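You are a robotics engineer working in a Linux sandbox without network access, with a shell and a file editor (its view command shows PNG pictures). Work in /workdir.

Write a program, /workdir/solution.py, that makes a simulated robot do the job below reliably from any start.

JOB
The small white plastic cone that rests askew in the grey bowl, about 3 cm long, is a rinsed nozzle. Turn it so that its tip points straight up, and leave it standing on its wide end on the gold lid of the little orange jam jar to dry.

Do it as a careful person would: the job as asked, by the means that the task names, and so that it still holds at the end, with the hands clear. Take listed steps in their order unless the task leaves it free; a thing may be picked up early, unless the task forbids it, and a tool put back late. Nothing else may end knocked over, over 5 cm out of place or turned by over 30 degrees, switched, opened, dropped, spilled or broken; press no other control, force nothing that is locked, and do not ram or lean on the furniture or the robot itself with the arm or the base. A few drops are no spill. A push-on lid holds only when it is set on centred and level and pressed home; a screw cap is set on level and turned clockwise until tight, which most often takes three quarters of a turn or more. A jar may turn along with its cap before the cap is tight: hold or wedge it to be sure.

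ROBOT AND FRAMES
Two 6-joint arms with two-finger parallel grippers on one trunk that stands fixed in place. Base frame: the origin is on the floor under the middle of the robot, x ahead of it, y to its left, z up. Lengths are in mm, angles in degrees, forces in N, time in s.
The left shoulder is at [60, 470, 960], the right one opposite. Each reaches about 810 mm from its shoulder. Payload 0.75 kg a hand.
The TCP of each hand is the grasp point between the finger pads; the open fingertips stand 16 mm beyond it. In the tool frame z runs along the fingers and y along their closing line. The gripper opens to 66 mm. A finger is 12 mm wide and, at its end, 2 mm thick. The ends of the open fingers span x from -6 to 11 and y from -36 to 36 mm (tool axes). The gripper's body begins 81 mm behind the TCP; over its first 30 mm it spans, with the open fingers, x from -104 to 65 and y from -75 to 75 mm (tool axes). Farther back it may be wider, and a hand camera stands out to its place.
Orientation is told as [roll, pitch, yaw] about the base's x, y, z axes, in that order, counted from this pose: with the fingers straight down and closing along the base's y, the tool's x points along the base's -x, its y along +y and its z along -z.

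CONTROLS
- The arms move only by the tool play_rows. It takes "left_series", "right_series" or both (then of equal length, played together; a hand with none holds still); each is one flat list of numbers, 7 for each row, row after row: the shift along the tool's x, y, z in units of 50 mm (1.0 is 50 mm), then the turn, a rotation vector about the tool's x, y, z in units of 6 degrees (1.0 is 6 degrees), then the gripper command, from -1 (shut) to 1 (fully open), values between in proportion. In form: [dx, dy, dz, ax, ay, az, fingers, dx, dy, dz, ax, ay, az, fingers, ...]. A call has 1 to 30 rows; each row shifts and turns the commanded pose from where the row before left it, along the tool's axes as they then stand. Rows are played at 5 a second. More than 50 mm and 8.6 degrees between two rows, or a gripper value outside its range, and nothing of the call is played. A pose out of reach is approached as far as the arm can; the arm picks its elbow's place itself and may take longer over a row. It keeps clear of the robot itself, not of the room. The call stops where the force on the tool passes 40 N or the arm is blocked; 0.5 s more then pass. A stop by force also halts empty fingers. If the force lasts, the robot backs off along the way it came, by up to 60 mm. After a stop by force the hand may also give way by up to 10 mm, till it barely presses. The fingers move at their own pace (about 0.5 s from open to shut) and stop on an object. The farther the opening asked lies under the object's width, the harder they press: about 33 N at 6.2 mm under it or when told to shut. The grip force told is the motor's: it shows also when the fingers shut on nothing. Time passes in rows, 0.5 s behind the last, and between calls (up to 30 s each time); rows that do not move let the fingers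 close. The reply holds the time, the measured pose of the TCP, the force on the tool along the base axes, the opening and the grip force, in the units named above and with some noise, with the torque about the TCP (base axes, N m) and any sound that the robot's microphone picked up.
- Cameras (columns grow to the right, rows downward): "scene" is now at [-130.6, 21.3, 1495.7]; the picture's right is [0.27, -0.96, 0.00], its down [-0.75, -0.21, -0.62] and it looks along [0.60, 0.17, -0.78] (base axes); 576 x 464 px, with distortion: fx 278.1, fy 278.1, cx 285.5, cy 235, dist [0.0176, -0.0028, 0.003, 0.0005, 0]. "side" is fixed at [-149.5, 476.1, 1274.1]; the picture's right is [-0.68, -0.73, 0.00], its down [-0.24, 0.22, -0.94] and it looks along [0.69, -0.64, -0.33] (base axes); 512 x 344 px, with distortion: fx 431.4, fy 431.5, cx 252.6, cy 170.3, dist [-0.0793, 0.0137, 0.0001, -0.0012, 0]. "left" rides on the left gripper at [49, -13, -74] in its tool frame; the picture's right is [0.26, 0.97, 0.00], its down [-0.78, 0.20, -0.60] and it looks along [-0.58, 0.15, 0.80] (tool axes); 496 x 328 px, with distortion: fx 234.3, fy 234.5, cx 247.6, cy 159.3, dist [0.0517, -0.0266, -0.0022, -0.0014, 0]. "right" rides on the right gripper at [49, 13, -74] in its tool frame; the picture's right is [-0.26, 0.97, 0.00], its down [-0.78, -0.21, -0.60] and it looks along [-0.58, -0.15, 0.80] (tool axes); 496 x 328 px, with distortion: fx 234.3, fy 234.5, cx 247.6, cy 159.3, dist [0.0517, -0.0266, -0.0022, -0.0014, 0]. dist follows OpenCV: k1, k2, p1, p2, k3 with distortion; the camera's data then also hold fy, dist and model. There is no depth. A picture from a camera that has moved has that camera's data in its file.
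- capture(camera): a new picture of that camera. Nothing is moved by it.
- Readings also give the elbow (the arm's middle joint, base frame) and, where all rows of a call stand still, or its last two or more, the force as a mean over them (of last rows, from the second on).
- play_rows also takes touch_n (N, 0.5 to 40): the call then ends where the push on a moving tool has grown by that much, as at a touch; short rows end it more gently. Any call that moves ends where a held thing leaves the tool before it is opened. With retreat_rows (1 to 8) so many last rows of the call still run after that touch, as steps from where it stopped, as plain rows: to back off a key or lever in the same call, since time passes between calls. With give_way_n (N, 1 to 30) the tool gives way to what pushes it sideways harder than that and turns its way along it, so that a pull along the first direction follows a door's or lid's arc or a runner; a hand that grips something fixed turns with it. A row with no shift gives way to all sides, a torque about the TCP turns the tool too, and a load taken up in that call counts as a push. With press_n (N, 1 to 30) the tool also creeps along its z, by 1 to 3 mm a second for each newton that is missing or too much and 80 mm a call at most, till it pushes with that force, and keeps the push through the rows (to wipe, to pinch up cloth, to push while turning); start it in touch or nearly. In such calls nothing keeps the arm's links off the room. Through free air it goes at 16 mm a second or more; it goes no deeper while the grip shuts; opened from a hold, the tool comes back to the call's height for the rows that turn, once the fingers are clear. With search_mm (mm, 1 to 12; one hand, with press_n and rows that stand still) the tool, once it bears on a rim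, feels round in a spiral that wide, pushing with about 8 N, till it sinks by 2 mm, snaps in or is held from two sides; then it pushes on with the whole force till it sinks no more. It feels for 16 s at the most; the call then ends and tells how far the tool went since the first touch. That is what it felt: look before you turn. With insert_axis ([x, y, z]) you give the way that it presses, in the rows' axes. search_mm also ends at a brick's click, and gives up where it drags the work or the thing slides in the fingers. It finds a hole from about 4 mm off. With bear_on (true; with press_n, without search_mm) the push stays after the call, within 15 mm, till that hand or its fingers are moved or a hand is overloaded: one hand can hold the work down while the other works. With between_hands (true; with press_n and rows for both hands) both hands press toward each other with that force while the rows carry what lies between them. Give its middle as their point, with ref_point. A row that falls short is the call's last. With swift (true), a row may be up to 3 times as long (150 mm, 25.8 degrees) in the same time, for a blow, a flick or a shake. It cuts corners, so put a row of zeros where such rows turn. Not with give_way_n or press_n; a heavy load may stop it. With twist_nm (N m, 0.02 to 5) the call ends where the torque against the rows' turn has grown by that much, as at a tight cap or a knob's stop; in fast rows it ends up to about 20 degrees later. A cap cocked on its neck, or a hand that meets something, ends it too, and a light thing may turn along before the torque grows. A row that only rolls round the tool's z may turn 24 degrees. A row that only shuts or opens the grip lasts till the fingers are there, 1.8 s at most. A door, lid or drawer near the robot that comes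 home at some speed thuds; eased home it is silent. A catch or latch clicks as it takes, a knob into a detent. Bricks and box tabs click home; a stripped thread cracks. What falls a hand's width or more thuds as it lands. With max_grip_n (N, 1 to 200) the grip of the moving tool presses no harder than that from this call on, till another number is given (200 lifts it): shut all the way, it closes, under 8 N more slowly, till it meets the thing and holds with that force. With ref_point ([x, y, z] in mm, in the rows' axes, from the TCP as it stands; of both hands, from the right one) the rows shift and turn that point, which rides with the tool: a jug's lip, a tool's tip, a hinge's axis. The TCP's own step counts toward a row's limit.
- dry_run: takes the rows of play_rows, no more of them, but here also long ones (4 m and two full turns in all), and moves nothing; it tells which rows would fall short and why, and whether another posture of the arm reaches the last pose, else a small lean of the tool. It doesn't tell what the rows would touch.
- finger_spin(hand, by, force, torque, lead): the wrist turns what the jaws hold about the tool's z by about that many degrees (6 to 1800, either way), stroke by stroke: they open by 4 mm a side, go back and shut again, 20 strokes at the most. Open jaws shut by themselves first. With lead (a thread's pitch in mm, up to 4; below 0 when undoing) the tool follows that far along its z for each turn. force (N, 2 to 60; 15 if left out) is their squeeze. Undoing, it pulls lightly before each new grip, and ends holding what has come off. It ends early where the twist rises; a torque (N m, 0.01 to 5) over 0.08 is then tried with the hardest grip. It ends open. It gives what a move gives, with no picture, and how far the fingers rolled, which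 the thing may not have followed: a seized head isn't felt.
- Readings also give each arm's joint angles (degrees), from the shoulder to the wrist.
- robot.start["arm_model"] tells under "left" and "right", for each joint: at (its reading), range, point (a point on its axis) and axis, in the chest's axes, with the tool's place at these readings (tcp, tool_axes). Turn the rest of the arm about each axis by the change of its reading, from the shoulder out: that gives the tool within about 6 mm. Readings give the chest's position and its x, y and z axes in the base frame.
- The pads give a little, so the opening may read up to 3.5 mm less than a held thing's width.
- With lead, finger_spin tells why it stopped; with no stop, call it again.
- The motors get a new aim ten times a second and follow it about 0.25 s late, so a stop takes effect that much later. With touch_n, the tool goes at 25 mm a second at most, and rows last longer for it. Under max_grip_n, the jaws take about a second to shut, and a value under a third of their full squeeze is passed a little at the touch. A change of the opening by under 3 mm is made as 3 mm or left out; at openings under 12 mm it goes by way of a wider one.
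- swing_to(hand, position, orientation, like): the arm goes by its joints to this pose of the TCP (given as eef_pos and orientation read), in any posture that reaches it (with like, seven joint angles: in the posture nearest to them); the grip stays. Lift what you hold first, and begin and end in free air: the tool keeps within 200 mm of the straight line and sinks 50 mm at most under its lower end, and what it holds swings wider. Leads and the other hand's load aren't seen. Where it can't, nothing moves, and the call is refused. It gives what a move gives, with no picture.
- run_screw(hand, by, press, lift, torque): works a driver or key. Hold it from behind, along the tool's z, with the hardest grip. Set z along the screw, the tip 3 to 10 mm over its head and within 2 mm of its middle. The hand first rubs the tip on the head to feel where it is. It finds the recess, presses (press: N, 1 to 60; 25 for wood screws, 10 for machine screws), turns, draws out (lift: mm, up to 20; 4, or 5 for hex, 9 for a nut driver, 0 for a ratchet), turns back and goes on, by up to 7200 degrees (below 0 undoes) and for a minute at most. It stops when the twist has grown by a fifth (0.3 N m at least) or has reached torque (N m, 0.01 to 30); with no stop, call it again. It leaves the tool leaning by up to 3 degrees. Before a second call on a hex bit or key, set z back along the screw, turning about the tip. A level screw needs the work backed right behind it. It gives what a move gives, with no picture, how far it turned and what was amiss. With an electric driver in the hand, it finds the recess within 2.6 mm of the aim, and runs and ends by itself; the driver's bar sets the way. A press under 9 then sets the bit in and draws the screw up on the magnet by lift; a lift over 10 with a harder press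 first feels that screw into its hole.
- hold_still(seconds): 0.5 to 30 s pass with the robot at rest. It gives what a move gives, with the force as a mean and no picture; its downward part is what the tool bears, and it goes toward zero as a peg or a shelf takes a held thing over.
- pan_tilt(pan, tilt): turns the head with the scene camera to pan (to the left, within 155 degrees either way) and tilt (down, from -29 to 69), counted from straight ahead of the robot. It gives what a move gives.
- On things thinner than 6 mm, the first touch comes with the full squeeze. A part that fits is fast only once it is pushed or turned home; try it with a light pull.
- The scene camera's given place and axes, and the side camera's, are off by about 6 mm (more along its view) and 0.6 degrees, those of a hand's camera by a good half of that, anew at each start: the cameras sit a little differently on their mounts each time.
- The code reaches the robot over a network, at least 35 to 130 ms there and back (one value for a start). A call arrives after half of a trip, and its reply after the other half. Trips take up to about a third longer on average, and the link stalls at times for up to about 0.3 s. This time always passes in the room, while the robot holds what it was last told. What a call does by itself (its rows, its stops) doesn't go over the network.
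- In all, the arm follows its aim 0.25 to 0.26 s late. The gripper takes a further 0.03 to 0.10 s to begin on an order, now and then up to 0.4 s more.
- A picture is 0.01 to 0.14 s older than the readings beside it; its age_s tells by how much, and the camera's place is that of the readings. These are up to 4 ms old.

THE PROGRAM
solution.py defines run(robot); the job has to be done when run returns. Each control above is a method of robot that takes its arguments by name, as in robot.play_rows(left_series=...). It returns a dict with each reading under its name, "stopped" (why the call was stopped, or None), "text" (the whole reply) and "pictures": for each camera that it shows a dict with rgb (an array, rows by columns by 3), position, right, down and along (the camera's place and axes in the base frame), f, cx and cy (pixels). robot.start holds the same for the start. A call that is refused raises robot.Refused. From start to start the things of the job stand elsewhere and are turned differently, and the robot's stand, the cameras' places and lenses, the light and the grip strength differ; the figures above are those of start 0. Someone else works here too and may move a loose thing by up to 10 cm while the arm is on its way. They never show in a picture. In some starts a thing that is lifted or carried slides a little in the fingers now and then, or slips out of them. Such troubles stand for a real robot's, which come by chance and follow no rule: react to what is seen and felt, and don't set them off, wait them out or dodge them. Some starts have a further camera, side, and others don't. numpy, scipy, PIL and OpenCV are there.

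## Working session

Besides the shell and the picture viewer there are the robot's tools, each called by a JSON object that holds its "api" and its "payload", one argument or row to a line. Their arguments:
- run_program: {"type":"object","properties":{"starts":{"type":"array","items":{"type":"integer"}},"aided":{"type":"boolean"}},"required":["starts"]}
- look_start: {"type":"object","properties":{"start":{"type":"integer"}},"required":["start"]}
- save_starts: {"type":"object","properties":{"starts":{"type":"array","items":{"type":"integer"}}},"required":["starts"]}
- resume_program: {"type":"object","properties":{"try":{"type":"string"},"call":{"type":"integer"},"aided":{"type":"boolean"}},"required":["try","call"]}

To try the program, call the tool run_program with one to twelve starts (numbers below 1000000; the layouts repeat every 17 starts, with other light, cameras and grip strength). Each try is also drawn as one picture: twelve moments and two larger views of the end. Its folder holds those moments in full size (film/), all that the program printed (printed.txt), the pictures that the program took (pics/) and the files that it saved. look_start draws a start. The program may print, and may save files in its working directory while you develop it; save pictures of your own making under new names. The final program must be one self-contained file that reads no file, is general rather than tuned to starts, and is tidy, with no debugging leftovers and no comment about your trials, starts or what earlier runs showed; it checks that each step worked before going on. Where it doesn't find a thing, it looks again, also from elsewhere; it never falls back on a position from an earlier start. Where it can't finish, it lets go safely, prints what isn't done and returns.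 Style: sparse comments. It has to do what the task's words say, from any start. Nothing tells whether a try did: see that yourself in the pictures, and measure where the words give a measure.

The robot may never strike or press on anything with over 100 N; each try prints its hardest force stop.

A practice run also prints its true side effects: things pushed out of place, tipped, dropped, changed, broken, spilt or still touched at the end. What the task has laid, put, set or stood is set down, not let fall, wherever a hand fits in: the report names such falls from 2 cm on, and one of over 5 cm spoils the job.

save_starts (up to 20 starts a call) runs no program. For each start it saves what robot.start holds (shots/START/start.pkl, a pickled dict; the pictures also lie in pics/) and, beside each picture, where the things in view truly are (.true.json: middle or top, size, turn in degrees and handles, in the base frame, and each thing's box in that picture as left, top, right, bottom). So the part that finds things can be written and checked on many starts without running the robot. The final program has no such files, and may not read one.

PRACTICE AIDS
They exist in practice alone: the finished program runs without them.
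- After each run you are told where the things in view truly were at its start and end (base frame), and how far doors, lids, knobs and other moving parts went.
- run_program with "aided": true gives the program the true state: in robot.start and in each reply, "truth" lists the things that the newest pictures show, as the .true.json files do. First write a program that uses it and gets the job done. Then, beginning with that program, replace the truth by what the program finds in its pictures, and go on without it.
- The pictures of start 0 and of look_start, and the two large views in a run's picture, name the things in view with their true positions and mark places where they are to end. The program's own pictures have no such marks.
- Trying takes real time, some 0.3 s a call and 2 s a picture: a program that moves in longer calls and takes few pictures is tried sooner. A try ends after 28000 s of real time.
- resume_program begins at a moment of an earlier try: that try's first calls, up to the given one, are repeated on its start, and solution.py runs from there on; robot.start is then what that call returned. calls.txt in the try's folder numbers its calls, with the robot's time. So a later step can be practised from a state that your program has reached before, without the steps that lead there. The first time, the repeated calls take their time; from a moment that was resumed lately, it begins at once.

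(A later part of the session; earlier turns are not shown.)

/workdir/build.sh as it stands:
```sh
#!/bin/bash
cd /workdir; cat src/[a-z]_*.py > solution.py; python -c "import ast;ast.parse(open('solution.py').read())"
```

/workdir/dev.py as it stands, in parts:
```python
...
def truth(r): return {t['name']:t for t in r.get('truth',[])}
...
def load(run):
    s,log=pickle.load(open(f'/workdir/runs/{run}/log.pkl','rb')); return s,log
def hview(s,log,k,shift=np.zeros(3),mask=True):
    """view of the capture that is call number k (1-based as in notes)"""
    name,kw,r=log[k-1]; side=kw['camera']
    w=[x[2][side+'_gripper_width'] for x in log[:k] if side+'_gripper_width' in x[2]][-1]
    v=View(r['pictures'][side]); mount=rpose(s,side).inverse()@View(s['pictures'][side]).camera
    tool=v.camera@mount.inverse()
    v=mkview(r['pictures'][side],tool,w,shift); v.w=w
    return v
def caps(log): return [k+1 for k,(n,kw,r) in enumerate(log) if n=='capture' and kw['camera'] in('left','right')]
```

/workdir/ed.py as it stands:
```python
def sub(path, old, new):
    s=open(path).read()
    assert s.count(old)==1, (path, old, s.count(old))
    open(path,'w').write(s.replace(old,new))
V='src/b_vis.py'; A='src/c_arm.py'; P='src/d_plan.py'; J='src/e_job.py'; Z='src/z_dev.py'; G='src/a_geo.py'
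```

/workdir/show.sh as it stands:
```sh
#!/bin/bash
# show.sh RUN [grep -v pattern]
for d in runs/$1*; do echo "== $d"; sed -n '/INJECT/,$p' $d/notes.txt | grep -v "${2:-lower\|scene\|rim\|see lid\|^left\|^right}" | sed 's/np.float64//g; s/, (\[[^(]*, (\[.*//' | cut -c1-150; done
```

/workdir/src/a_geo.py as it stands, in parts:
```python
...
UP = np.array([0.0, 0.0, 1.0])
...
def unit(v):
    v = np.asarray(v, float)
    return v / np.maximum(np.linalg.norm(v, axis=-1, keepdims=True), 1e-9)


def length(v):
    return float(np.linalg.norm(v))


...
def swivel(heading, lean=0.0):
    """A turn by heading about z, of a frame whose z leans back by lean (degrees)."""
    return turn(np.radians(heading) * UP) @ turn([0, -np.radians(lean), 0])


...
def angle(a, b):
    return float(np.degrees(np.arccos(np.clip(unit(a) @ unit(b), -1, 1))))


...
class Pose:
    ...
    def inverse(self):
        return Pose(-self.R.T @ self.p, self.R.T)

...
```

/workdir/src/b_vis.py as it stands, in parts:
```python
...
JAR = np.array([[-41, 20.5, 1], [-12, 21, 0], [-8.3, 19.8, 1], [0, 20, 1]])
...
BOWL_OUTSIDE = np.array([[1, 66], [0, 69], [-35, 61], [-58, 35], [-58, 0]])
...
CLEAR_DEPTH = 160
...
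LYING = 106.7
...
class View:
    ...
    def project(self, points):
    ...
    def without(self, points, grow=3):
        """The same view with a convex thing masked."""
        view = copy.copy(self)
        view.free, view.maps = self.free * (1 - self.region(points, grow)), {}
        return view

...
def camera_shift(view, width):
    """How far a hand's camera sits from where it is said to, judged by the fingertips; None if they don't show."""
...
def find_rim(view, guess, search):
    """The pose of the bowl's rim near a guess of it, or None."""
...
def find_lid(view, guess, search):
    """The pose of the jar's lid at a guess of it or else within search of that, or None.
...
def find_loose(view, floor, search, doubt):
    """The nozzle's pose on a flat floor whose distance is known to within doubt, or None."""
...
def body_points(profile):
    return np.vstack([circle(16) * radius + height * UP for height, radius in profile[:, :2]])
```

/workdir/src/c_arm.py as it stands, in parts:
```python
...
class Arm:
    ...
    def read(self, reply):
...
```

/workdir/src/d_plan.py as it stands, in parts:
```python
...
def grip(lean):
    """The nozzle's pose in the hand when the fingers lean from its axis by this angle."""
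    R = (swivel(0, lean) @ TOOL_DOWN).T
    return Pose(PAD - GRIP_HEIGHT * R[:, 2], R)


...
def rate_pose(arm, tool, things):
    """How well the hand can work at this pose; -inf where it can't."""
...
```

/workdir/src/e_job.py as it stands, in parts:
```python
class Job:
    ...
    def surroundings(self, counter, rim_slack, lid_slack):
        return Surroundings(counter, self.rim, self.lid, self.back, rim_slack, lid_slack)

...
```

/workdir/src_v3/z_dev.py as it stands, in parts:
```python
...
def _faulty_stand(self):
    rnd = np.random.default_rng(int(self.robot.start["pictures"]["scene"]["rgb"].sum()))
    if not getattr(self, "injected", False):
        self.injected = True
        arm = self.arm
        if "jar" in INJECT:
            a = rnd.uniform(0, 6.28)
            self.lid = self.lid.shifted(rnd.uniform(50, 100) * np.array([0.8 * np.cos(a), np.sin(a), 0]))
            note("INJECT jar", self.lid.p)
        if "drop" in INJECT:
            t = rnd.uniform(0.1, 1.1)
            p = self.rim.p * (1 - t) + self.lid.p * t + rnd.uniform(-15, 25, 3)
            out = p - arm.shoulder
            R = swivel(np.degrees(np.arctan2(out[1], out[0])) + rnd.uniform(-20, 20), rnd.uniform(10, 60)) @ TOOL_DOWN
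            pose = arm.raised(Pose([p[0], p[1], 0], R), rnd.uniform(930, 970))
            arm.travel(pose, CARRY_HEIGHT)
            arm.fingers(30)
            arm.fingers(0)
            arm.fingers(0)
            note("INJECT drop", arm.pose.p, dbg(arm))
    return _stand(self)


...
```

```bash
cd /workdir && cat > t23.py <<'EOF'
# find_loose on logged hand pictures with a loose nozzle (true positives) and elsewhere (false positives)
exec(open('dev.py').read())
out=[]
def note(*a):
    if a[0]=='loose': out.append(a)
rnd=np.random.default_rng(0)
for run in sys.argv[1:]:
    s,log=load(run); shifts={}; last=None
    for k in caps(log):
        side=log[k-1][1]['camera']; T=truth(log[k-1][2]); v=hview(s,log,k)
        if v.w<25 or 'sealant nozzle' not in T: continue
        if side not in shifts:
            sh=camera_shift(v,v.w)
            if sh is None: continue
            shifts[side]=sh
        v=hview(s,log,k,shifts[side]); n=T['sealant nozzle']; c=np.array(n['centre'],float)
        d=length(c-v.camera.p)
        if not 150<d<240: continue
        inb='bowl' in T and length((c-T['bowl']['centre'])[:2])<50
        if inb: continue
        onlid=c[2]>890
        key=(tuple(c),tuple((v.camera.p/15).round()))
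        if key==last: continue
        last=key
        u=v.project(c)
        if not(20<u[0]<476 and 20<u[1]<308): continue
        out.clear(); t=time.time()
        if onlid:
            lid=find_lid(v,Pose(np.array(T['apricot jam jar']['centre'])+21*UP),30)
            r=lid and find_loose(v,lid,18,1.5)
        else: r=find_loose(v,Pose([c[0],c[1],850]),24,8)
        print(run,k,'lid' if onlid else 'ctr','tilt',n.get('tilt'),'obl %d'%angle(v.camera.p-c,UP),'d %d'%d,'->',r and round(angle(r.R[:,2],UP)),[('%.2f'%o[2],'%.2f %.2f'%o[5:7],o[3].round(1)) for o in out],'%.1fs'%(time.time()-t))
EOF
timeout 550 python t23.py 010_start35 010_start36 010_start38 010_start39 010_start42 009_start17 009_start20 009_start21 009_start26 009_start30 009_start33 2>&1 | cut -c1-190
```

```text
010_start35 94 lid tilt 0 obl 33 d 172 -> 1 [('0.71', '0.80 0.73', array([ 3.2, -0.6, -0.4]))] 0.7s
010_start36 37 ctr tilt 107 obl 38 d 212 -> 103 [('0.59', '0.52 0.80', array([ 7.8, -6.7, 13.1]))] 0.6s
010_start36 41 ctr tilt 107 obl 37 d 162 -> 104 [('0.58', '0.50 0.82', array([ 8.6, -7.6, 12.6]))] 0.7s
010_start36 50 ctr tilt 107 obl 38 d 213 -> 103 [('0.59', '0.53 0.79', array([ 7.6, -6.2, 14.1]))] 0.7s
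010_start36 54 ctr tilt 107 obl 36 d 162 -> 102 [('0.58', '0.52 0.80', array([ 8.2, -6.9, 12.8]))] 0.6s
010_start36 63 ctr tilt 107 obl 37 d 215 -> 103 [('0.61', '0.51 0.79', array([ 7.8, -6.7, 13.5]))] 0.6s
010_start36 67 ctr tilt 107 obl 37 d 160 -> 103 [('0.56', '0.51 0.81', array([ 8.7, -7.1, 12.7]))] 0.6s
010_start36 74 ctr tilt 107 obl 4 d 169 -> 101 [('0.53', '0.57 0.82', array([ 9.8, -8.6, 13.5]))] 0.6s
010_start38 113 ctr tilt 107 obl 30 d 204 -> 103 [('0.70', '0.57 0.80', array([19.9, -4.2,  9.7]))] 0.6s
010_start38 115 ctr tilt 107 obl 35 d 168 -> 104 [('0.69', '0.50 0.79', array([18.1, -2.9,  9.8]))] 0.6s
010_start38 121 ctr tilt 107 obl 16 d 168 -> 102 [('0.65', '0.58 0.86', array([22.5,  0.2, 13.9]))] 0.7s
010_start39 53 lid tilt 0 obl 26 d 163 -> 0 [('0.83', '0.81 0.62', array([-0.5, -0.9, -0.3]))] 0.8s
010_start39 66 lid tilt 0 obl 46 d 209 -> 1 [('0.65', '0.76 0.63', array([ 0. , -2.6, -0.6]))] 0.8s
010_start39 68 lid tilt 0 obl 54 d 173 -> 2 [('0.64', '0.75 0.58', array([ 0.4, -1.3,  0.1]))] 0.8s
010_start39 116 lid tilt 0 obl 28 d 162 -> 1 [('0.77', '0.78 0.64', array([ 2.4, -0.6,  0.3]))] 0.8s
010_start39 129 lid tilt 0 obl 46 d 210 -> 1 [('0.70', '0.75 0.65', array([ 2.7, -1.7, -0.3]))] 0.8s
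010_start39 131 lid tilt 0 obl 51 d 168 -> 1 [('0.64', '0.76 0.60', array([ 2.5, -1.1, -0.1]))] 0.8s
010_start39 174 lid tilt 0 obl 49 d 168 -> 1 [('0.65', '0.75 0.59', array([3.4, 0.1, 0.1]))] 0.8s
010_start42 50 ctr tilt 107 obl 46 d 213 -> 107 [('0.51', '0.54 0.80', array([-14.4,  11.4,   6.2]))] 0.7s
010_start42 77 ctr tilt 107 obl 46 d 211 -> 107 [('0.51', '0.52 0.79', array([-14.7,  12. ,   6.7]))] 0.6s
010_start42 81 ctr tilt 107 obl 50 d 239 -> 107 [('0.74', '0.57 0.90', array([-4.4,  7.3,  6.8]))] 0.7s
010_start42 112 ctr tilt 107 obl 46 d 212 -> 107 [('0.53', '0.57 0.80', array([-14.3,  11.3,   6.1]))] 0.6s
010_start42 171 ctr tilt 107 obl 50 d 219 -> 106 [('0.53', '0.63 0.85', array([-13.3,  10.4,   5.1]))] 0.7s
010_start42 177 ctr tilt 107 obl 35 d 200 -> 107 [('0.57', '0.46 0.81', array([-18.2,  10.4,   7.7]))] 0.7s
010_start42 197 ctr tilt 107 obl 49 d 218 -> 106 [('0.52', '0.63 0.84', array([-12.9,  10. ,   4.3]))] 0.7s
010_start42 234 ctr tilt 107 obl 47 d 233 -> 107 [('0.51', '0.54 0.80', array([-17.2,   9.4,   6.6]))] 0.7s
009_start26 53 lid tilt 0 obl 27 d 151 -> 0 [('0.87', '0.82 0.68', array([-1.7,  1.5,  0.4]))] 0.9s
009_start30 57 ctr tilt 0 obl 25 d 207 -> 1 [('0.73', '0.75 0.61', array([ -2.4, -11.4,   3.5]))] 0.7s
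009_start30 59 ctr tilt 0 obl 29 d 166 -> 1 [('0.74', '0.79 0.67', array([ -1.3, -10. ,   3.8]))] 0.7s
009_start30 64 ctr tilt 0 obl 30 d 155 -> 1 [('0.71', '0.79 0.73', array([ 1. , -9.7,  1.7]))] 0.7s
009_start33 46 lid tilt 0 obl 30 d 157 -> 3 [('0.70', '0.84 0.70', array([-1. ,  1.9, -0.6]))] 0.9s
```

```bash
cd /workdir && cat > t24.py <<'EOF'
exec(open('dev.py').read())
out=[]
def note(*a):
    if a[0]=='loose': out.append(a)
res=[]
for run in sys.argv[1:]:
    s,log=load(run); shifts={}; seen=set()
    T0={t['name']:t for t in s['truth']}
    for k in caps(log):
        side=log[k-1][1]['camera']; T=truth(log[k-1][2]); v=hview(s,log,k)
        if v.w<60: continue
        key=tuple((v.camera.p/40).round())
        if key in seen: continue
        seen.add(key)
        if side not in shifts:
            sh=camera_shift(v,v.w)
            if sh is None: continue
            shifts[side]=sh
        v=hview(s,log,k,shifts[side]); T={**T0,**T}
        b=np.array(T['bowl']['centre'])+28*UP; rim=find_rim(v,Pose(b),22) or Pose(b)
        j=np.array(T['apricot jam jar']['centre'])+21*UP; lid=find_lid(v,Pose(j),21) or Pose(j)
        v=v.without(rim(body_points(BOWL_OUTSIDE)),2).without(lid(body_points(JAR)),2)
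        ray=v.tool.R@unit([-.47,0,1]); c=v.camera.p+ray*(850-v.camera.p[2])/ray[2]
        out.clear(); r=find_loose(v,Pose(c),130,8)
        for o in out:
            p=o[3]+c; d=length((p-T['sealant nozzle']['centre'])[:2]) if 'sealant nozzle' in T else 999
            sc=max(o[5:7]); res.append((sc+.3*min(o[2],.6),sc,o[2],d,run,k,p-b))
for r in sorted([r for r in res if r[3]>35],key=lambda r:-r[0])[:14]: print('%.2f %.2f %.2f %d'%r[:4],*r[4:])
print(len(res),'true:',np.round(sorted(r[0] for r in res if r[3]<=35),2).tolist())
EOF
timeout 550 python t24.py 010_start34 010_start36 010_start38 010_start39 010_start42 009_start17 009_start20 009_start21 009_start30 008_start20 2>&1 | cut -c1-190
```

```text
0.77 0.59 0.61 80 010_start39 68 [ -52.3 -121.4  -53.2]
0.73 0.55 0.57 180 008_start20 336 [  13.4 -235.   -77.8]
0.70 0.60 0.35 128 010_start42 129 [154.8  67.  -55.2]
0.63 0.53 0.32 110 010_start34 8 [111.2   8.3 -41. ]
0.60 0.56 0.15 196 010_start34 45 [ 76.5 -20.4 -52. ]
0.59 0.58 0.04 117 010_start42 122 [187.   50.8 -47. ]
0.57 0.50 0.24 157 010_start39 129 [  -1.1 -180.2  -50.3]
0.57 0.46 0.35 166 009_start17 5 [-159.5  -42.4  -47.1]
0.52 0.44 0.28 166 009_start21 15 [-137.9   58.2  -56.1]
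0.52 0.52 -0.00 270 010_start34 87 [-137.9 -288.7  -55.7]
0.52 0.56 -0.14 303 008_start20 363 [183.6 213.3 -56.8]
0.51 0.42 0.32 175 010_start38 15 [-147.1   61.2  -56.1]
0.48 0.48 0.00 147 008_start20 10 [-140.8  -10.8  -51.5]
0.48 0.47 0.03 143 009_start20 10 [-137.5  -13.2  -43.2]
84 true: [0.62, 0.81, 0.82, 0.93, 0.93, 0.96, 0.97, 0.97, 0.97, 0.98, 0.98, 0.99, 0.99, 1.02, 1.02, 1.04]
```

```bash
cd /workdir && python - <<'EOF'
from ed import *
sub(V,'> 0.72:','> 0.79:')
sub(Z,'rnd.uniform(10, 60)','rnd.uniform(10, 45)')
EOF
./build.sh
```

```text
(no output)
```

{"api": "run_program", "payload": {
  "starts": [34,36,38,42,40,41],
  "aided": true
}}

```text
start 34: the program ran to its end; ended at 246 s after 115 calls; force stops 0; side effects: nozzle spare tipped; nozzle spare was dropped, not set down; picture: runs/011_start34/film.png
truly, at the start (base frame, mm): sealant nozzle middle [466.0, 174.0, 873.0], turned 179.0 degrees; apricot jam jar middle [447.0, -78.0, 872.0], turned -70.0 degrees; bowl middle [460.0, 199.0, 880.0], turned 180.0 degrees; hob power key middle [466.0, -358.0, 856.0], slid to -0.0 (shut 0.0, open 2.0); back ring key middle [466.0, -413.0, 856.0], slid to -0.0 (shut 0.0, open 2.0)
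truly, at the end (base frame, mm): sealant nozzle middle [604.0, -116.0, 857.0], turned 66.0 degrees; apricot jam jar middle [447.0, -78.0, 872.0], turned -70.0 degrees; front ring key middle [466.0, -468.0, 856.0], slid to -0.0 (shut 0.0, open 2.0); back ring key middle [466.0, -413.0, 856.0], slid to -0.0 (shut 0.0, open 2.0); hob minus key middle [466.0, -523.0, 856.0], slid to -0.0 (shut 0.0, open 2.0); hob power key middle [466.0, -358.0, 856.0], slid to -0.0 (shut 0.0, open 2.0); hob plus key middle [466.0, -578.0, 856.0], slid to -0.0 (shut 0.0, open 2.0); bowl middle [460.0, 199.0, 880.0], turned 180.0 degrees
truly, parts that move: hob power key slides from 0 (shut) to 2 (open) mm: -0 at the start, -0 to -0 on the way, -0 at the end; back ring key slides from 0 (shut) to 2 (open) mm: -0 at the start, -0 to -0 on the way, -0 at the end; front ring key slides from 0 (shut) to 2 (open) mm: -0 at the start, -0 to -0 on the way, -0 at the end; hob minus key slides from 0 (shut) to 2 (open) mm: -0 at the start, -0 to -0 on the way, -0 at the end; hob plus key slides from 0 (shut) to 2 (open) mm: -0 at the start, -0 to -0 on the way, -0 at the end; tap spout turns from -28 (shut) to 28 (open) degrees: 0 at the start, 0 to 0 on the way, 0 at the end; cutlery drawer slides from 0 (shut) to 350 (open) mm: 0 at the start, 0 to 0 on the way, 0 at the end
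Setback: the nozzle is not between the fingers.
Setback: the fingers find no way to the nozzle.
Setback: the fingers find no way to the nozzle.
Setback: the fingers find no way to the nozzle.
Setback: the fingers find no way to the nozzle.
Setback: the fingers find no way to the nozzle.
Setback: the fingers find no way to the nozzle.
Setback: the fingers find no way to the nozzle.
Setback: the fingers find no way to the nozzle.
Not done: the nozzle does not stand on the lid.

start 36: the program ran to its end; ended at 246 s after 126 calls; force stops 0; side effects: none; picture: runs/011_start36/film.png
truly, at the start (base frame, mm): sealant nozzle middle [416.0, 202.0, 873.0], turned 179.0 degrees; apricot jam jar middle [394.0, 55.0, 872.0], turned 174.0 degrees; bowl middle [410.0, 227.0, 880.0], turned 180.0 degrees; tap spout middle [765.0, 473.0, 902.0], turned to 0.0 degrees (shut -28.0, open 28.0)
truly, at the end (base frame, mm): sealant nozzle middle [391.0, 52.0, 907.0], turned 33.0 degrees; apricot jam jar middle [394.0, 55.0, 872.0], turned 174.0 degrees; hob minus key middle [416.0, -473.0, 856.0], slid to -0.0 (shut 0.0, open 2.0); front ring key middle [416.0, -418.0, 856.0], slid to -0.0 (shut 0.0, open 2.0); hob plus key middle [416.0, -528.0, 856.0], slid to -0.0 (shut 0.0, open 2.0); back ring key middle [416.0, -363.0, 856.0], slid to -0.0 (shut 0.0, open 2.0); hob power key middle [416.0, -308.0, 856.0], slid to -0.0 (shut 0.0, open 2.0); bowl middle [410.0, 227.0, 880.0], turned 180.0 degrees; cutlery drawer middle [488.0, -377.0, 712.0], slid to 0.0 (shut 0.0, open 350.0)
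truly, parts that move: tap spout turns from -28 (shut) to 28 (open) degrees: 0 at the start, 0 to 0 on the way, 0 at the end; hob minus key slides from 0 (shut) to 2 (open) mm: -0 at the start, -0 to -0 on the way, -0 at the end; hob plus key slides from 0 (shut) to 2 (open) mm: -0 at the start, -0 to -0 on the way, -0 at the end; cutlery drawer slides from 0 (shut) to 350 (open) mm: 0 at the start, 0 to 0 on the way, 0 at the end; hob power key slides from 0 (shut) to 2 (open) mm: -0 at the start, -0 to -0 on the way, -0 at the end; front ring key slides from 0 (shut) to 2 (open) mm: -0 at the start, -0 to -0 on the way, -0 at the end; back ring key slides from 0 (shut) to 2 (open) mm: -0 at the start, -0 to -0 on the way, -0 at the end; right sink cupboard door turns from 0 (shut) to 100 (open) degrees: 0 at the start, 0 to 0 on the way, 0 at the end
Setback: the nozzle has moved.
Setback: the nozzle is not between the fingers.
The nozzle stands on the lid.

start 38: the program ran to its end; ended at 195 s after 109 calls; force stops 0; side effects: none; picture: runs/011_start38/film.png
truly, at the start (base frame, mm): sealant nozzle middle [366.0, -12.0, 873.0], turned 179.0 degrees; apricot jam jar middle [261.0, -155.0, 872.0], turned -11.0 degrees; bowl middle [360.0, 13.0, 880.0], turned 180.0 degrees; hob power key middle [366.0, -258.0, 856.0], slid to -0.0 (shut 0.0, open 2.0); back ring key middle [366.0, -313.0, 856.0], slid to -0.0 (shut 0.0, open 2.0); front ring key middle [366.0, -368.0, 856.0], slid to -0.0 (shut 0.0, open 2.0); hob minus key middle [366.0, -423.0, 856.0], slid to -0.0 (shut 0.0, open 2.0); hob plus key middle [366.0, -478.0, 856.0], slid to -0.0 (shut 0.0, open 2.0); cutlery drawer middle [438.0, -327.0, 712.0], slid to 0.0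 (shut 0.0, open 350.0); dish rack middle [703.0, 38.0, 988.0], turned -90.0 degrees
truly, at the end (base frame, mm): sealant nozzle middle [262.0, -155.0, 907.0], turned 42.0 degrees; apricot jam jar middle [261.0, -155.0, 872.0], turned -11.0 degrees; hob minus key middle [366.0, -423.0, 856.0], slid to -0.0 (shut 0.0, open 2.0); hob plus key middle [366.0, -478.0, 856.0], slid to -0.0 (shut 0.0, open 2.0); front ring key middle [366.0, -368.0, 856.0], slid to -0.0 (shut 0.0, open 2.0); back ring key middle [366.0, -313.0, 856.0], slid to -0.0 (shut 0.0, open 2.0); hob power key middle [366.0, -258.0, 856.0], slid to -0.0 (shut 0.0, open 2.0); cutlery drawer middle [438.0, -327.0, 712.0], slid to 0.0 (shut 0.0, open 350.0)
truly, parts that move: hob power key slides from 0 (shut) to 2 (open) mm: -0 at the start, -0 to -0 on the way, -0 at the end; back ring key slides from 0 (shut) to 2 (open) mm: -0 at the start, -0 to -0 on the way, -0 at the end; front ring key slides from 0 (shut) to 2 (open) mm: -0 at the start, -0 to -0 on the way, -0 at the end; hob minus key slides from 0 (shut) to 2 (open) mm: -0 at the start, -0 to -0 on the way, -0 at the end; hob plus key slides from 0 (shut) to 2 (open) mm: -0 at the start, -0 to -0 on the way, -0 at the end; cutlery drawer slides from 0 (shut) to 350 (open) mm: 0 at the start, 0 to 0 on the way, 0 at the end; tap spout turns from -28 (shut) to 28 (open) degrees: 0 at the start, 0 to 0 on the way, 0 at the end; right sink cupboard door turns from 0 (shut) to 100 (open) degrees: 0 at the start, 0 to 0 on the way, 0 at the end
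Setback: the nozzle is not between the fingers.
The nozzle stands on the lid.

start 42: the program ran to its end; ended at 232 s after 101 calls; force stops 0; side effects: nozzle spare tipped; nozzle spare was dropped, not set down; picture: runs/011_start42/film.png
truly, at the start (base frame, mm): sealant nozzle middle [466.0, 165.0, 873.0], turned 179.0 degrees; apricot jam jar middle [483.0, 51.0, 872.0], turned 147.0 degrees; bowl middle [460.0, 190.0, 880.0], turned 180.0 degrees; hob power key middle [466.0, -358.0, 856.0], slid to -0.0 (shut 0.0, open 2.0)
truly, at the end (base frame, mm): sealant nozzle middle [550.0, -1.0, 857.0], turned 55.0 degrees; apricot jam jar middle [483.0, 51.0, 872.0], turned 147.0 degrees; front ring key middle [466.0, -468.0, 856.0], slid to -0.0 (shut 0.0, open 2.0); back ring key middle [466.0, -413.0, 856.0], slid to -0.0 (shut 0.0, open 2.0); hob minus key middle [466.0, -523.0, 856.0], slid to -0.0 (shut 0.0, open 2.0); hob power key middle [466.0, -358.0, 856.0], slid to -0.0 (shut 0.0, open 2.0); hob plus key middle [466.0, -578.0, 856.0], slid to -0.0 (shut 0.0, open 2.0); bowl middle [460.0, 190.0, 880.0], turned 180.0 degrees
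truly, parts that move: hob power key slides from 0 (shut) to 2 (open) mm: -0 at the start, -0 to -0 on the way, -0 at the end; tap spout turns from -28 (shut) to 28 (open) degrees: 0 at the start, 0 to 0 on the way, 0 at the end; front ring key slides from 0 (shut) to 2 (open) mm: -0 at the start, -0 to -0 on the way, -0 at the end; back ring key slides from 0 (shut) to 2 (open) mm: -0 at the start, -0 to -0 on the way, -0 at the end; hob minus key slides from 0 (shut) to 2 (open) mm: -0 at the start, -0 to -0 on the way, -0 at the end; hob plus key slides from 0 (shut) to 2 (open) mm: -0 at the start, -0 to -0 on the way, -0 at the end
Setback: the nozzle is not between the fingers.
Setback: the fingers find no way to the nozzle.
Setback: the fingers find no way to the nozzle.
Setback: the fingers find no way to the nozzle.
Setback: the fingers find no way to the nozzle.
Setback: the fingers find no way to the nozzle.
Setback: the fingers find no way to the nozzle.
Setback: the fingers find no way to the nozzle.
Setback: the fingers find no way to the nozzle.
Not done: the nozzle does not stand on the lid.

start 40: the program ran to its end; ended at 196 s after 94 calls; force stops 0; side effects: none; picture: runs/011_start40/film.png
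truly, at the start (base frame, mm): sealant nozzle middle [426.0, 65.0, 873.0], turned 179.0 degrees; apricot jam jar middle [392.0, -34.0, 872.0], turned -13.0 degrees; bowl middle [420.0, 90.0, 880.0], turned -180.0 degrees; hob power key middle [466.0, -308.0, 856.0], slid to -0.0 (shut 0.0, open 2.0); back ring key middle [466.0, -363.0, 856.0], slid to -0.0 (shut 0.0, open 2.0); front ring key middle [466.0, -418.0, 856.0], slid to -0.0 (shut 0.0, open 2.0)
truly, at the end (base frame, mm): sealant nozzle middle [386.0, -40.0, 907.0], turned 75.0 degrees; apricot jam jar middle [392.0, -34.0, 872.0], turned -14.0 degrees; hob minus key middle [466.0, -473.0, 856.0], slid to -0.0 (shut 0.0, open 2.0); front ring key middle [466.0, -418.0, 856.0], slid to -0.0 (shut 0.0, open 2.0); hob plus key middle [466.0, -528.0, 856.0], slid to -0.0 (shut 0.0, open 2.0); back ring key middle [466.0, -363.0, 856.0], slid to -0.0 (shut 0.0, open 2.0); hob power key middle [466.0, -308.0, 856.0], slid to -0.0 (shut 0.0, open 2.0); bowl middle [420.0, 90.0, 880.0], turned -180.0 degrees
truly, parts that move: hob power key slides from 0 (shut) to 2 (open) mm: -0 at the start, -0 to -0 on the way, -0 at the end; back ring key slides from 0 (shut) to 2 (open) mm: -0 at the start, -0 to -0 on the way, -0 at the end; front ring key slides from 0 (shut) to 2 (open) mm: -0 at the start, -0 to -0 on the way, -0 at the end; hob minus key slides from 0 (shut) to 2 (open) mm: -0 at the start, -0 to -0 on the way, -0 at the end; hob plus key slides from 0 (shut) to 2 (open) mm: -0 at the start, -0 to -0 on the way, -0 at the end; right sink cupboard door turns from 0 (shut) to 100 (open) degrees: 0 at the start, 0 to 0 on the way, 0 at the end; cutlery drawer slides from 0 (shut) to 350 (open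) mm: 0 at the start, 0 to 0 on the way, 0 at the end
Setback: the nozzle is not between the fingers.
The nozzle stands on the lid.

start 41: the program ran to its end; ended at 234 s after 134 calls; force stops 0; side effects: none; picture: runs/011_start41/film.png
truly, at the start (base frame, mm): sealant nozzle middle [416.0, 38.0, 873.0], turned 179.0 degrees; apricot jam jar middle [349.0, -80.0, 872.0], turned 45.0 degrees; hob power key middle [416.0, -258.0, 856.0], slid to -0.0 (shut 0.0, open 2.0); bowl middle [410.0, 63.0, 880.0], turned 180.0 degrees; back ring key middle [416.0, -313.0, 856.0], slid to -0.0 (shut 0.0, open 2.0); front ring key middle [416.0, -368.0, 856.0], slid to -0.0 (shut 0.0, open 2.0); hob minus key middle [416.0, -423.0, 856.0], slid to -0.0 (shut 0.0, open 2.0); hob plus key middle [416.0, -478.0, 856.0], slid to -0.0 (shut 0.0, open 2.0); cutlery drawer middle [488.0, -327.0, 712.0], slid to 0.0 (shut 0.0, open 350.0)
truly, at the end (base frame, mm): sealant nozzle middle [345.0, -84.0, 907.0], turned 100.0 degrees; apricot jam jar middle [350.0, -81.0, 872.0], turned 44.0 degrees; hob plus key middle [416.0, -478.0, 856.0], slid to -0.0 (shut 0.0, open 2.0); hob minus key middle [416.0, -423.0, 856.0], slid to -0.0 (shut 0.0, open 2.0); front ring key middle [416.0, -368.0, 856.0], slid to -0.0 (shut 0.0, open 2.0); back ring key middle [416.0, -313.0, 856.0], slid to -0.0 (shut 0.0, open 2.0); hob power key middle [416.0, -258.0, 856.0], slid to -0.0 (shut 0.0, open 2.0)
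truly, parts that move: hob power key slides from 0 (shut) to 2 (open) mm: -0 at the start, -0 to -0 on the way, -0 at the end; back ring key slides from 0 (shut) to 2 (open) mm: -0 at the start, -0 to -0 on the way, -0 at the end; front ring key slides from 0 (shut) to 2 (open) mm: -0 at the start, -0 to -0 on the way, -0 at the end; hob minus key slides from 0 (shut) to 2 (open) mm: -0 at the start, -0 to -0 on the way, -0 at the end; hob plus key slides from 0 (shut) to 2 (open) mm: -0 at the start, -0 to -0 on the way, -0 at the end; cutlery drawer slides from 0 (shut) to 350 (open) mm: 0 at the start, 0 to 0 on the way, 0 at the end; right sink cupboard door turns from 0 (shut) to 100 (open) degrees: 0 at the start, 0 to 0 on the way, 0 at the end
Setback: the nozzle is not between the fingers.
The nozzle stands on the lid.
```

```bash
cd /workdir; for s in 34 42; do ./show.sh 011_start$s | head -14; done; for s in 36 38 40 41; do ./show.sh 011_start$s 'lower\|scene\|rim\|^left\|^right'; done
```

```text
== runs/011_start34
[30] INJECT drop [458.4 -14.1 959.2] [([604, -116, 857], 107)
[30] TROUBLE the nozzle is not between the fingers
[33] strays [array([ 598., -114.,  860.])] 0.77
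[36] white [ 603. -111.  850.]
[40] loose [ 3. -6.  0.] 0.99 [-8.27  3.7  10.23] [ 47.39 -29.22 -13.54] 0.41 0.88
[40] grip right (-inf, None) None
[40] TROUBLE the fingers find no way to the nozzle
[46] white [ 603.  -110.3  850. ]
[50] loose [ 3. -9.  0.] 0.95 [-7.34  3.59  9.73] [ 47.15 -29.37 -14.02] 0.49 0.88
[50] grip right (-inf, None) None
[50] TROUBLE the fingers find no way to the nozzle
[56] white [ 603.   -115.71  850.  ]
[60] loose [ 3. -3.  0.] 1.00 [-7.39  8.79  9.46] [ 47.19 -29.48 -13.67] 0.48 0.87
== runs/011_start42
[30] INJECT drop [497.7  52.6 985.2] [([550, -1, 857], 107)
[30] TROUBLE the nozzle is not between the fingers
[32] strays [array([550.,   9., 860.])] 0.74
[36] white [547.   6. 850.]
[38] loose [0. 0. 0.] 0.37 [-5.36  6.92  5.85] [ 42.3  -35.17 -16.01] 0.58 0.83
[38] grip left (-inf, None) None
[38] TROUBLE the fingers find no way to the nozzle
[44] white [544.64   3.92 850.  ]
[48] loose [3. 3. 0.] 0.37 [-1.7   9.83  5.08] [ 39.95 -37.42 -16.93] 0.58 0.84
[48] grip left (-inf, None) None
[48] TROUBLE the fingers find no way to the nozzle
[54] white [545.94   4.75 850.  ]
[56] loose [3. 0. 0.] 0.37 [-1.84  7.55  3.58] [ 40.88 -36.66 -16.37] 0.58 0.85
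== runs/011_start36
[44] INJECT drop [397.2  74.7 956.2] [([473, 36, 857], 107)
[44] TROUBLE the nozzle is not between the fingers
[47] strays [array([463.,  36., 860.])] 0.75
[51] see lid [14.36 -4.79  0.03] [-2.81  0.35] [0.69, 0.15, 0.68, 0.15]
[51] white [478.  30. 850.]
[53] see lid [-0.55  0.86  0.76] [-4.41 -0.89] [0.28, 0.0, 0.29, 0.0]
[53] loose [0. 0. 0.] 0.51 [ 6.89  2.07 10.89] [-50.21  23.84 -13.92] 0.55 0.81
[53] grip left ((8.335845012938348), 75) [-25.4    0.    29.06]
[59] far [ 0.45 -0.2   0.03] 0.79
[61] near [ 0.13  0.07 -0.67] 0.82
[63] at grasp [ 0.07 -0.34 -0.63] [([473, 36, 857], 107)
[64] width 17.20 [([473, 36, 857], 106)
[66] held [ 9.31 -0.17 14.69] 77.43 2.29 0.74 17.20
[66] stance 2.90 (24, (72.42787144822084))
[70] held [ 9.4  -0.21 14.38] 77.52 2.38 0.66 17.20
[70] see lid [0.37 1.76 0.43] [-1.17 -0.02] [0.71, 0.14, 0.71, 0.14]
[70] stance 2.94 (24, (72.52180827532355))
[72] held [ 9.25 -0.15 14.87] 77.95 2.26 0.69 17.20
[72] see lid [ 0.1  -1.17  0.27] [ 0.57 -0.48] [0.67, 0.14, 0.67, 0.14]
[76] held [ 9.    0.18 15.47] 76.82 0.88 0.70 17.20
[76] see lid [ 0.61  0.67 -0.51] [-0.7  -0.12] [0.5, 0.23]
[83] held [ 5.75  0.88 17.63] 67.76 -3.29 0.64 17.20
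[83] see lid [ 0.07  0.47 -1.46] [0.39 1.85] [0.37, 0.24]
[83] base over lid [2.82 0.38 3.27] [([393, 52, 907], 1)
[84] stance 0.37 (24, (67.76368790004682))
[87] held [ 7.62  1.24 18.01] 67.59 -3.78 0.64 17.20
[87] see lid [-0.03 -0.28 -0.44] [-0.98 -0.94] [0.73, 0.13, 0.73, 0.13]
[87] stance 4.29 (24, (67.59131423887165))
[89] held [ 8.26  0.57 17.8 ] 63.53 -1.43 0.71 17.20
[89] see lid [-0.75 -0.03  0.59] [-0.29 -0.34] [0.66, 0.15, 0.66, 0.15]
[92] held [10.94  0.16 17.96] 65.39 -0.90 0.74 17.20
[92] see lid [-0.14  0.06 -0.01] [-0.5  -0.09] [0.51, 0.23]
[99] held [10.46  0.1  17.42] 68.22 0.22 0.79 17.20
[99] see lid [ 0.79  0.89 -0.45] [-0.09  0.57] [0.46, 0.24]
[99] base over lid [-0.69 -2.48  1.13] [([391, 52, 907], 1)
[100] open 28.30 [([391, 52, 907], 0)
[108] see lid [-1.11 -0.03  0.  ] [-1.04  1.01] [0.65, 0.19, 0.65, 0.19]
[108] loose [-6. -6. -0.] 0.34 [-1.52 -3.73 -0.12] [-0.4   1.25 57.28] 0.70 0.56
[108] done? [-1.52 -3.73 -0.16] 0.69
== runs/011_start38
[34] INJECT drop [349.  -13.1 956.3] [([376, 28, 864], 107)
[34] TROUBLE the nozzle is not between the fingers
[37] strays [] 0.04
[49] in bowl [  5.3    6.58 -39.52] [ 34.88  42.11 -17.1 ] 0.69 [0.65 0.66 0.75]
[49] grip left ((-5.628945576779579), 100) [-130.51    0.      8.66]
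[56] far [ 2.11 -1.23 -0.27] 0.67
[58] far [-0.1   0.05  0.08] 0.67
[60] far [0.   0.01 0.12] 0.66
[62] near [-0.39 -0.84 -0.21] 0.68
[65] at grasp [ 0.96 -0.37  0.01] [([375, 28, 864], 107)
[66] width 18.00 [([375, 28, 864], 106)
[68] held [ 9.93  1.03 10.65] 96.24 -10.51 0.83 18.00
[68] stance -4.63 (-24, (76.24022159568244))
[71] held [10.37  0.86  9.61] 95.63 -10.66 0.74 17.90
[71] see lid [19.55  1.91 -4.61] [-3.49 -2.51] [0.7, 0.11, 0.7, 0.12]
[71] stance -4.69 (-24, (75.62520581328533))
[74] held [10.38  0.93  9.62] 95.26 -10.71 0.74 17.90
[74] see lid [-3.46  0.19 -1.72] [-2.89 -3.11] [0.66, 0.13, 0.66, 0.13]
[78] held [10.1   1.22 10.56] 95.30 -11.22 0.71 17.90
[78] see lid [-0.02 -5.93  7.82] [-6.54 -3.89] [0.53, 0.25]
[80] held [ 9.99  1.23 10.77] 95.10 -11.17 0.72 17.90
[80] see lid [-0.46 -0.38  1.27] [-8.43 -4.36] [0.53, 0.24]
[87] held [ 9.26  1.38 11.8 ] 93.96 -11.42 0.50 17.90
[87] see lid [-1.47 -0.96 -0.27] [-7.32 -5.06] [0.44, 0.19]
[87] base over lid [ 3.07 -0.66  3.67] [([265, -159, 909], 19)
[88] open 27.90 [([262, -155, 907], 0)
[95] see lid [ -0.6    4.26 -18.41] [-6.13 -3.08] [0.56, 0.17, 0.65, 0.18]
[95] loose [ 0.01 -8.99 -0.48] 0.53 [-0.21  2.15  3.29] [-4.38 -3.73 57.01] 0.73 0.55
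[95] done? [0.14 2.32 3.17] 1.87
== runs/011_start40
[31] INJECT drop [413.2  79.  983.3] [([401, 105, 864], 107)
[31] TROUBLE the nozzle is not between the fingers
[33] strays [] 0.06
[43] in bowl [ -7.33  19.88 -40.11] [-51.7  -17.61 -17.33] 0.73 [0.7  0.74 0.74]
[43] grip left ((-7.311514549466555), 100) [75.82 -9.54 11.72]
[48] far [ 0.34  0.09 -0.  ] 0.73
[50] near [ 1.02 -0.88 -0.13] 0.73
[52] at grasp [-0.36  0.36 -0.76] [([401, 105, 864], 107)
[53] width 17.20 [([401, 106, 864], 106)
[55] held [10.86 -0.08  9.79] 98.60 2.40 0.79 17.20
[55] stance -5.97 (12, (74.5988825920049))
[59] held [11.24 -0.13  8.91] 99.01 2.01 0.82 17.20
[59] see lid [10.15  1.58 -1.62] [0.9  0.88] [0.66, 0.13, 0.66, 0.13]
[59] stance -6.01 (12, (75.00592054949593))
[62] held [11.28 -0.17  8.85] 98.88 2.41 0.86 17.20
[62] see lid [ 0.93 -0.35 -1.46] [-0.16  0.63] [0.63, 0.14, 0.64, 0.14]
[66] held [10.95 -0.01  9.8 ] 98.95 1.61 0.68 17.20
[66] see lid [ 2.01 -0.71  1.81] [0.3  1.01] [0.52, 0.24]
[73] held [10.41 -0.07 10.66] 97.90 1.93 0.60 17.20
[73] see lid [0.66 0.33 0.12] [-1.62 -0.08] [0.47, 0.25]
[73] base over lid [ 1.25 -2.26  4.34] [([396, -35, 910], 25)
[74] open 28.10 [([386, -40, 907], 0)
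[81] see lid [-4.02 -0.18 -4.17] [-0.04  0.61] [0.64, 0.19, 0.64, 0.19]
[81] loose [ -6.   -12.     0.12] 0.68 [-5.65 -6.18  0.38] [ 0.18  0.78 57.29] 0.73 0.58
[81] done? [-5.65 -6.18  0.32] 0.27
== runs/011_start41
[29] INJECT drop [426.7  37.6 950.9] [([415, 60, 864], 107)
[29] TROUBLE the nozzle is not between the fingers
[32] strays [] 0.06
[41] in bowl [ -0.07  10.08 -40.52] [ 20.3  -50.97 -16.53] 0.73 [0.76 0.72 0.7 ]
[41] grip left ((-5.638784354181338), 100) [111.75   0.     8.04]
[44] far [ 0.2  -0.08 -0.  ] 0.74
[46] near [ 0.12 -0.57  0.18] 0.77
[51] at grasp [ 1.08 -1.26  4.01] [([415, 60, 864], 107)
[52] width 17.20 [([414, 60, 864], 106)
[54] held [6.95 0.24 7.92] 99.23 0.56 0.73 17.20
[54] stance -12.64 (-12, (75.22705341938034))
[56] held [ 7.67 -0.05  6.74] 97.85 1.55 0.66 17.20
[56] see lid [-4.36  5.91  1.25] [-2.31 -1.89] [0.69, 0.12, 0.69, 0.12]
[56] stance -11.00 (0, (73.85098812470765))
[58] held [ 7.81 -0.14  6.43] 98.65 1.58 0.67 17.20
[58] see lid [ 0.58 -0.95 -0.24] [-1.52 -2.19] [0.68, 0.15, 0.68, 0.15]
[62] held [7.37 0.01 7.26] 98.39 1.96 0.70 17.20
[62] see lid [ 1.67 -0.93  2.08] [-2.56 -1.01] [0.54, 0.24]
[69] held [7.51 0.02 7.  ] 98.69 1.65 0.46 17.20
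[69] see lid [ 0.28 -1.77 -2.03] [ 1.71 -1.76] [0.39, 0.25]
[69] base over lid [ 0.58 -0.74  3.8 ] [([356, -79, 910], 23)
[70] stance -11.53 (0, (74.69286157138258))
[73] held [ 7.64 -0.05  6.78] 98.83 1.42 0.70 17.20
[73] see lid [-0.59  1.44 -2.43] [-1.81 -1.33] [0.7, 0.14, 0.7, 0.14]
[73] stance -11.32 (0, (74.83025331448509))
[75] held [ 7.88 -0.24  6.24] 98.21 1.82 0.69 17.20
[75] see lid [-1.16 -0.87  0.35] [-1.09 -2.18] [0.65, 0.15, 0.65, 0.15]
[78] held [7.52 0.   7.03] 98.72 1.63 0.70 17.20
[78] see lid [ 0.57 -1.69  2.29] [-3.16 -0.81] [0.55, 0.23]
[85] held [7.48 0.03 6.99] 98.75 1.80 0.52 17.20
[85] see lid [ 0.49 -0.92 -2.4 ] [ 0.37 -2.44] [0.38, 0.24]
[85] base over lid [ 0.03 -0.9   3.49] [([354, -80, 910], 21)
[86] stance -11.73 (0, (74.74714560170665))
[89] held [ 7.87 -0.19  6.39] 98.06 1.69 0.70 17.20
[89] see lid [ 0.57  2.91 -2.73] [-1.9  -1.51] [0.69, 0.14, 0.69, 0.14]
[89] stance -10.67 (0, (74.05762067182665))
[92] held [ 7.81 -0.07  6.45] 98.09 1.18 0.69 17.20
[92] see lid [-1.04 -1.1   0.28] [-0.78 -2.17] [0.66, 0.15, 0.66, 0.15]
[95] held [7.49 0.02 7.  ] 98.63 1.64 0.70 17.20
[95] see lid [ 0.76 -2.21  2.24] [-2.5 -1.9] [0.54, 0.23]
[102] held [7.26 0.06 7.45] 98.37 0.90 0.54 17.20
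[102] see lid [-0.72 -0.5  -0.51] [-1.17 -0.35] [0.44, 0.23]
[102] base over lid [ 1.63 -2.13  5.84] [([355, -83, 912], 23)
[103] open 28.20 [([345, -84, 907], 0)
[110] see lid [-0.73  1.6  -5.17] [-1.02  0.07] [0.68, 0.17, 0.68, 0.17]
[110] loose [-6.  -6.  -0.1] 0.72 [-4.49 -4.07 -0.03] [-0.18 -0.33 57.29] 0.75 0.55
[110] done? [-4.49 -4.07  0.04] 0.94
```

```bash
cd /workdir && cat > t25.py <<'EOF'
from dev import *
class Rb: pass
rnd=np.random.default_rng(0)
cnt={}
for it in range(70):
    st=it%17
    s=pickle.load(open(f'shots/{st}/start.pkl','rb')); rb=Rb(); rb.start=s
    T={t['name']:t for t in json.load(open(f'shots/{st}/pics/000_scene.true.json'))['things']}
    b=np.array(T['bowl']['centre'])+[0,0,28.]; j=np.array(T['apricot jam jar']['centre'])+[0,0,21.]
    J=Job(rb); J.rim=Pose(b); J.lid=Pose(j); J.back=b[0]+CLEAR_DEPTH
    while 1:
        p=j+rnd.normal(0,70,3)+[25,0,0]; p[2]=858.6
        if length((p-j)[:2])>38 and length((p-b)[:2])>62 and b[0]-140<p[0]<J.back-14: break
    h=rnd.uniform(-180,180); noz=Pose(p,swivel(h,-LYING))
    W=J.surroundings(Pose(850*UP),2,4)
    res=[]
    for name,leans,rolls,yaws in (('now',range(60,131,5),(-20,-10,0,10,20),[0]),('lean',range(50,171,10),(-30,-15,0,15,30),[0]),('mirror',[*range(50,171,10),*range(-170,-49,10)],(-30,-15,0,15,30),[0]),('yaw',[*range(50,171,10),*range(-170,-49,10)],(-30,-15,0,15,30),[0,-25,25])):
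        ok=False
        for arm in J.arms:
            for yaw in yaws:
              for lean in leans:
                for a in rolls:
                    if not ok: ok=rate_pose(arm,Pose(noz.p,swivel(h+yaw,-LYING))@Pose(R=swivel(a+180*(lean<0)))@grip(lean).inverse(),W)>-np.inf
        res.append(ok); cnt[name]=cnt.get(name,0)+ok
    if not res[0]: print(st,p.round(),'%d'%h,'jar %d bowl %d back %d'%(length((p-j)[:2]),length((p-b)[:2]),J.back-p[0]),'reach %d'%min(length((p-a.shoulder)[:2]) for a in J.arms),res)
print(cnt)
EOF
python t25.py
```

```text
1 [553.  25. 859.] 113 jar 103 bowl 261 back 16 reach 664 [False, False, False, False]
7 [389. -55. 859.] 140 jar 47 bowl 119 back 180 reach 529 [False, False, False, np.True_]
8 [563. 156. 859.] -64 jar 131 bowl 108 back 57 reach 592 [False, False, False, False]
11 [460. 248. 859.] -48 jar 111 bowl 65 back 110 reach 457 [False, False, False, False]
16 [446. 166. 859.] 130 jar 121 bowl 63 back 173 reach 491 [False, False, False, False]
3 [ 587. -286.  859.] 83 jar 124 bowl 234 back 32 reach 558 [False, False, False, False]
11 [514. 116. 859.] -82 jar 64 bowl 202 back 56 reach 575 [False, False, False, False]
14 [ 379. -184.  859.] 153 jar 92 bowl 93 back 140 reach 428 [False, False, False, np.True_]
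0 [569. -53. 859.] -147 jar 124 bowl 275 back 50 reach 657 [False, False, False, np.True_]
2 [534. -35. 859.] -112 jar 166 bowl 289 back 35 reach 643 [False, False, False, np.True_]
3 [ 567. -242.  859.] 36 jar 80 bowl 187 back 52 reach 555 [False, np.True_, np.True_, np.True_]
6 [403.   6. 859.] -153 jar 41 bowl 86 back 176 reach 577 [False, False, False, False]
8 [463.  98. 859.] 75 jar 51 bowl 91 back 157 reach 547 [False, False, False, np.True_]
9 [551.  66. 859.] -146 jar 95 bowl 199 back 18 reach 635 [False, False, False, False]
1 [541.  31. 859.] 73 jar 89 bowl 249 back 29 reach 650 [False, False, False, False]
8 [512.  80. 859.] -111 jar 40 bowl 121 back 108 reach 596 [False, False, False, False]
15 [473.  75. 859.] 32 jar 128 bowl 181 back 46 reach 571 [False, np.True_, np.True_, np.True_]
{'now': np.int64(53), 'lean': np.int64(52), 'mirror': np.int64(52), 'yaw': np.int64(60)}
```

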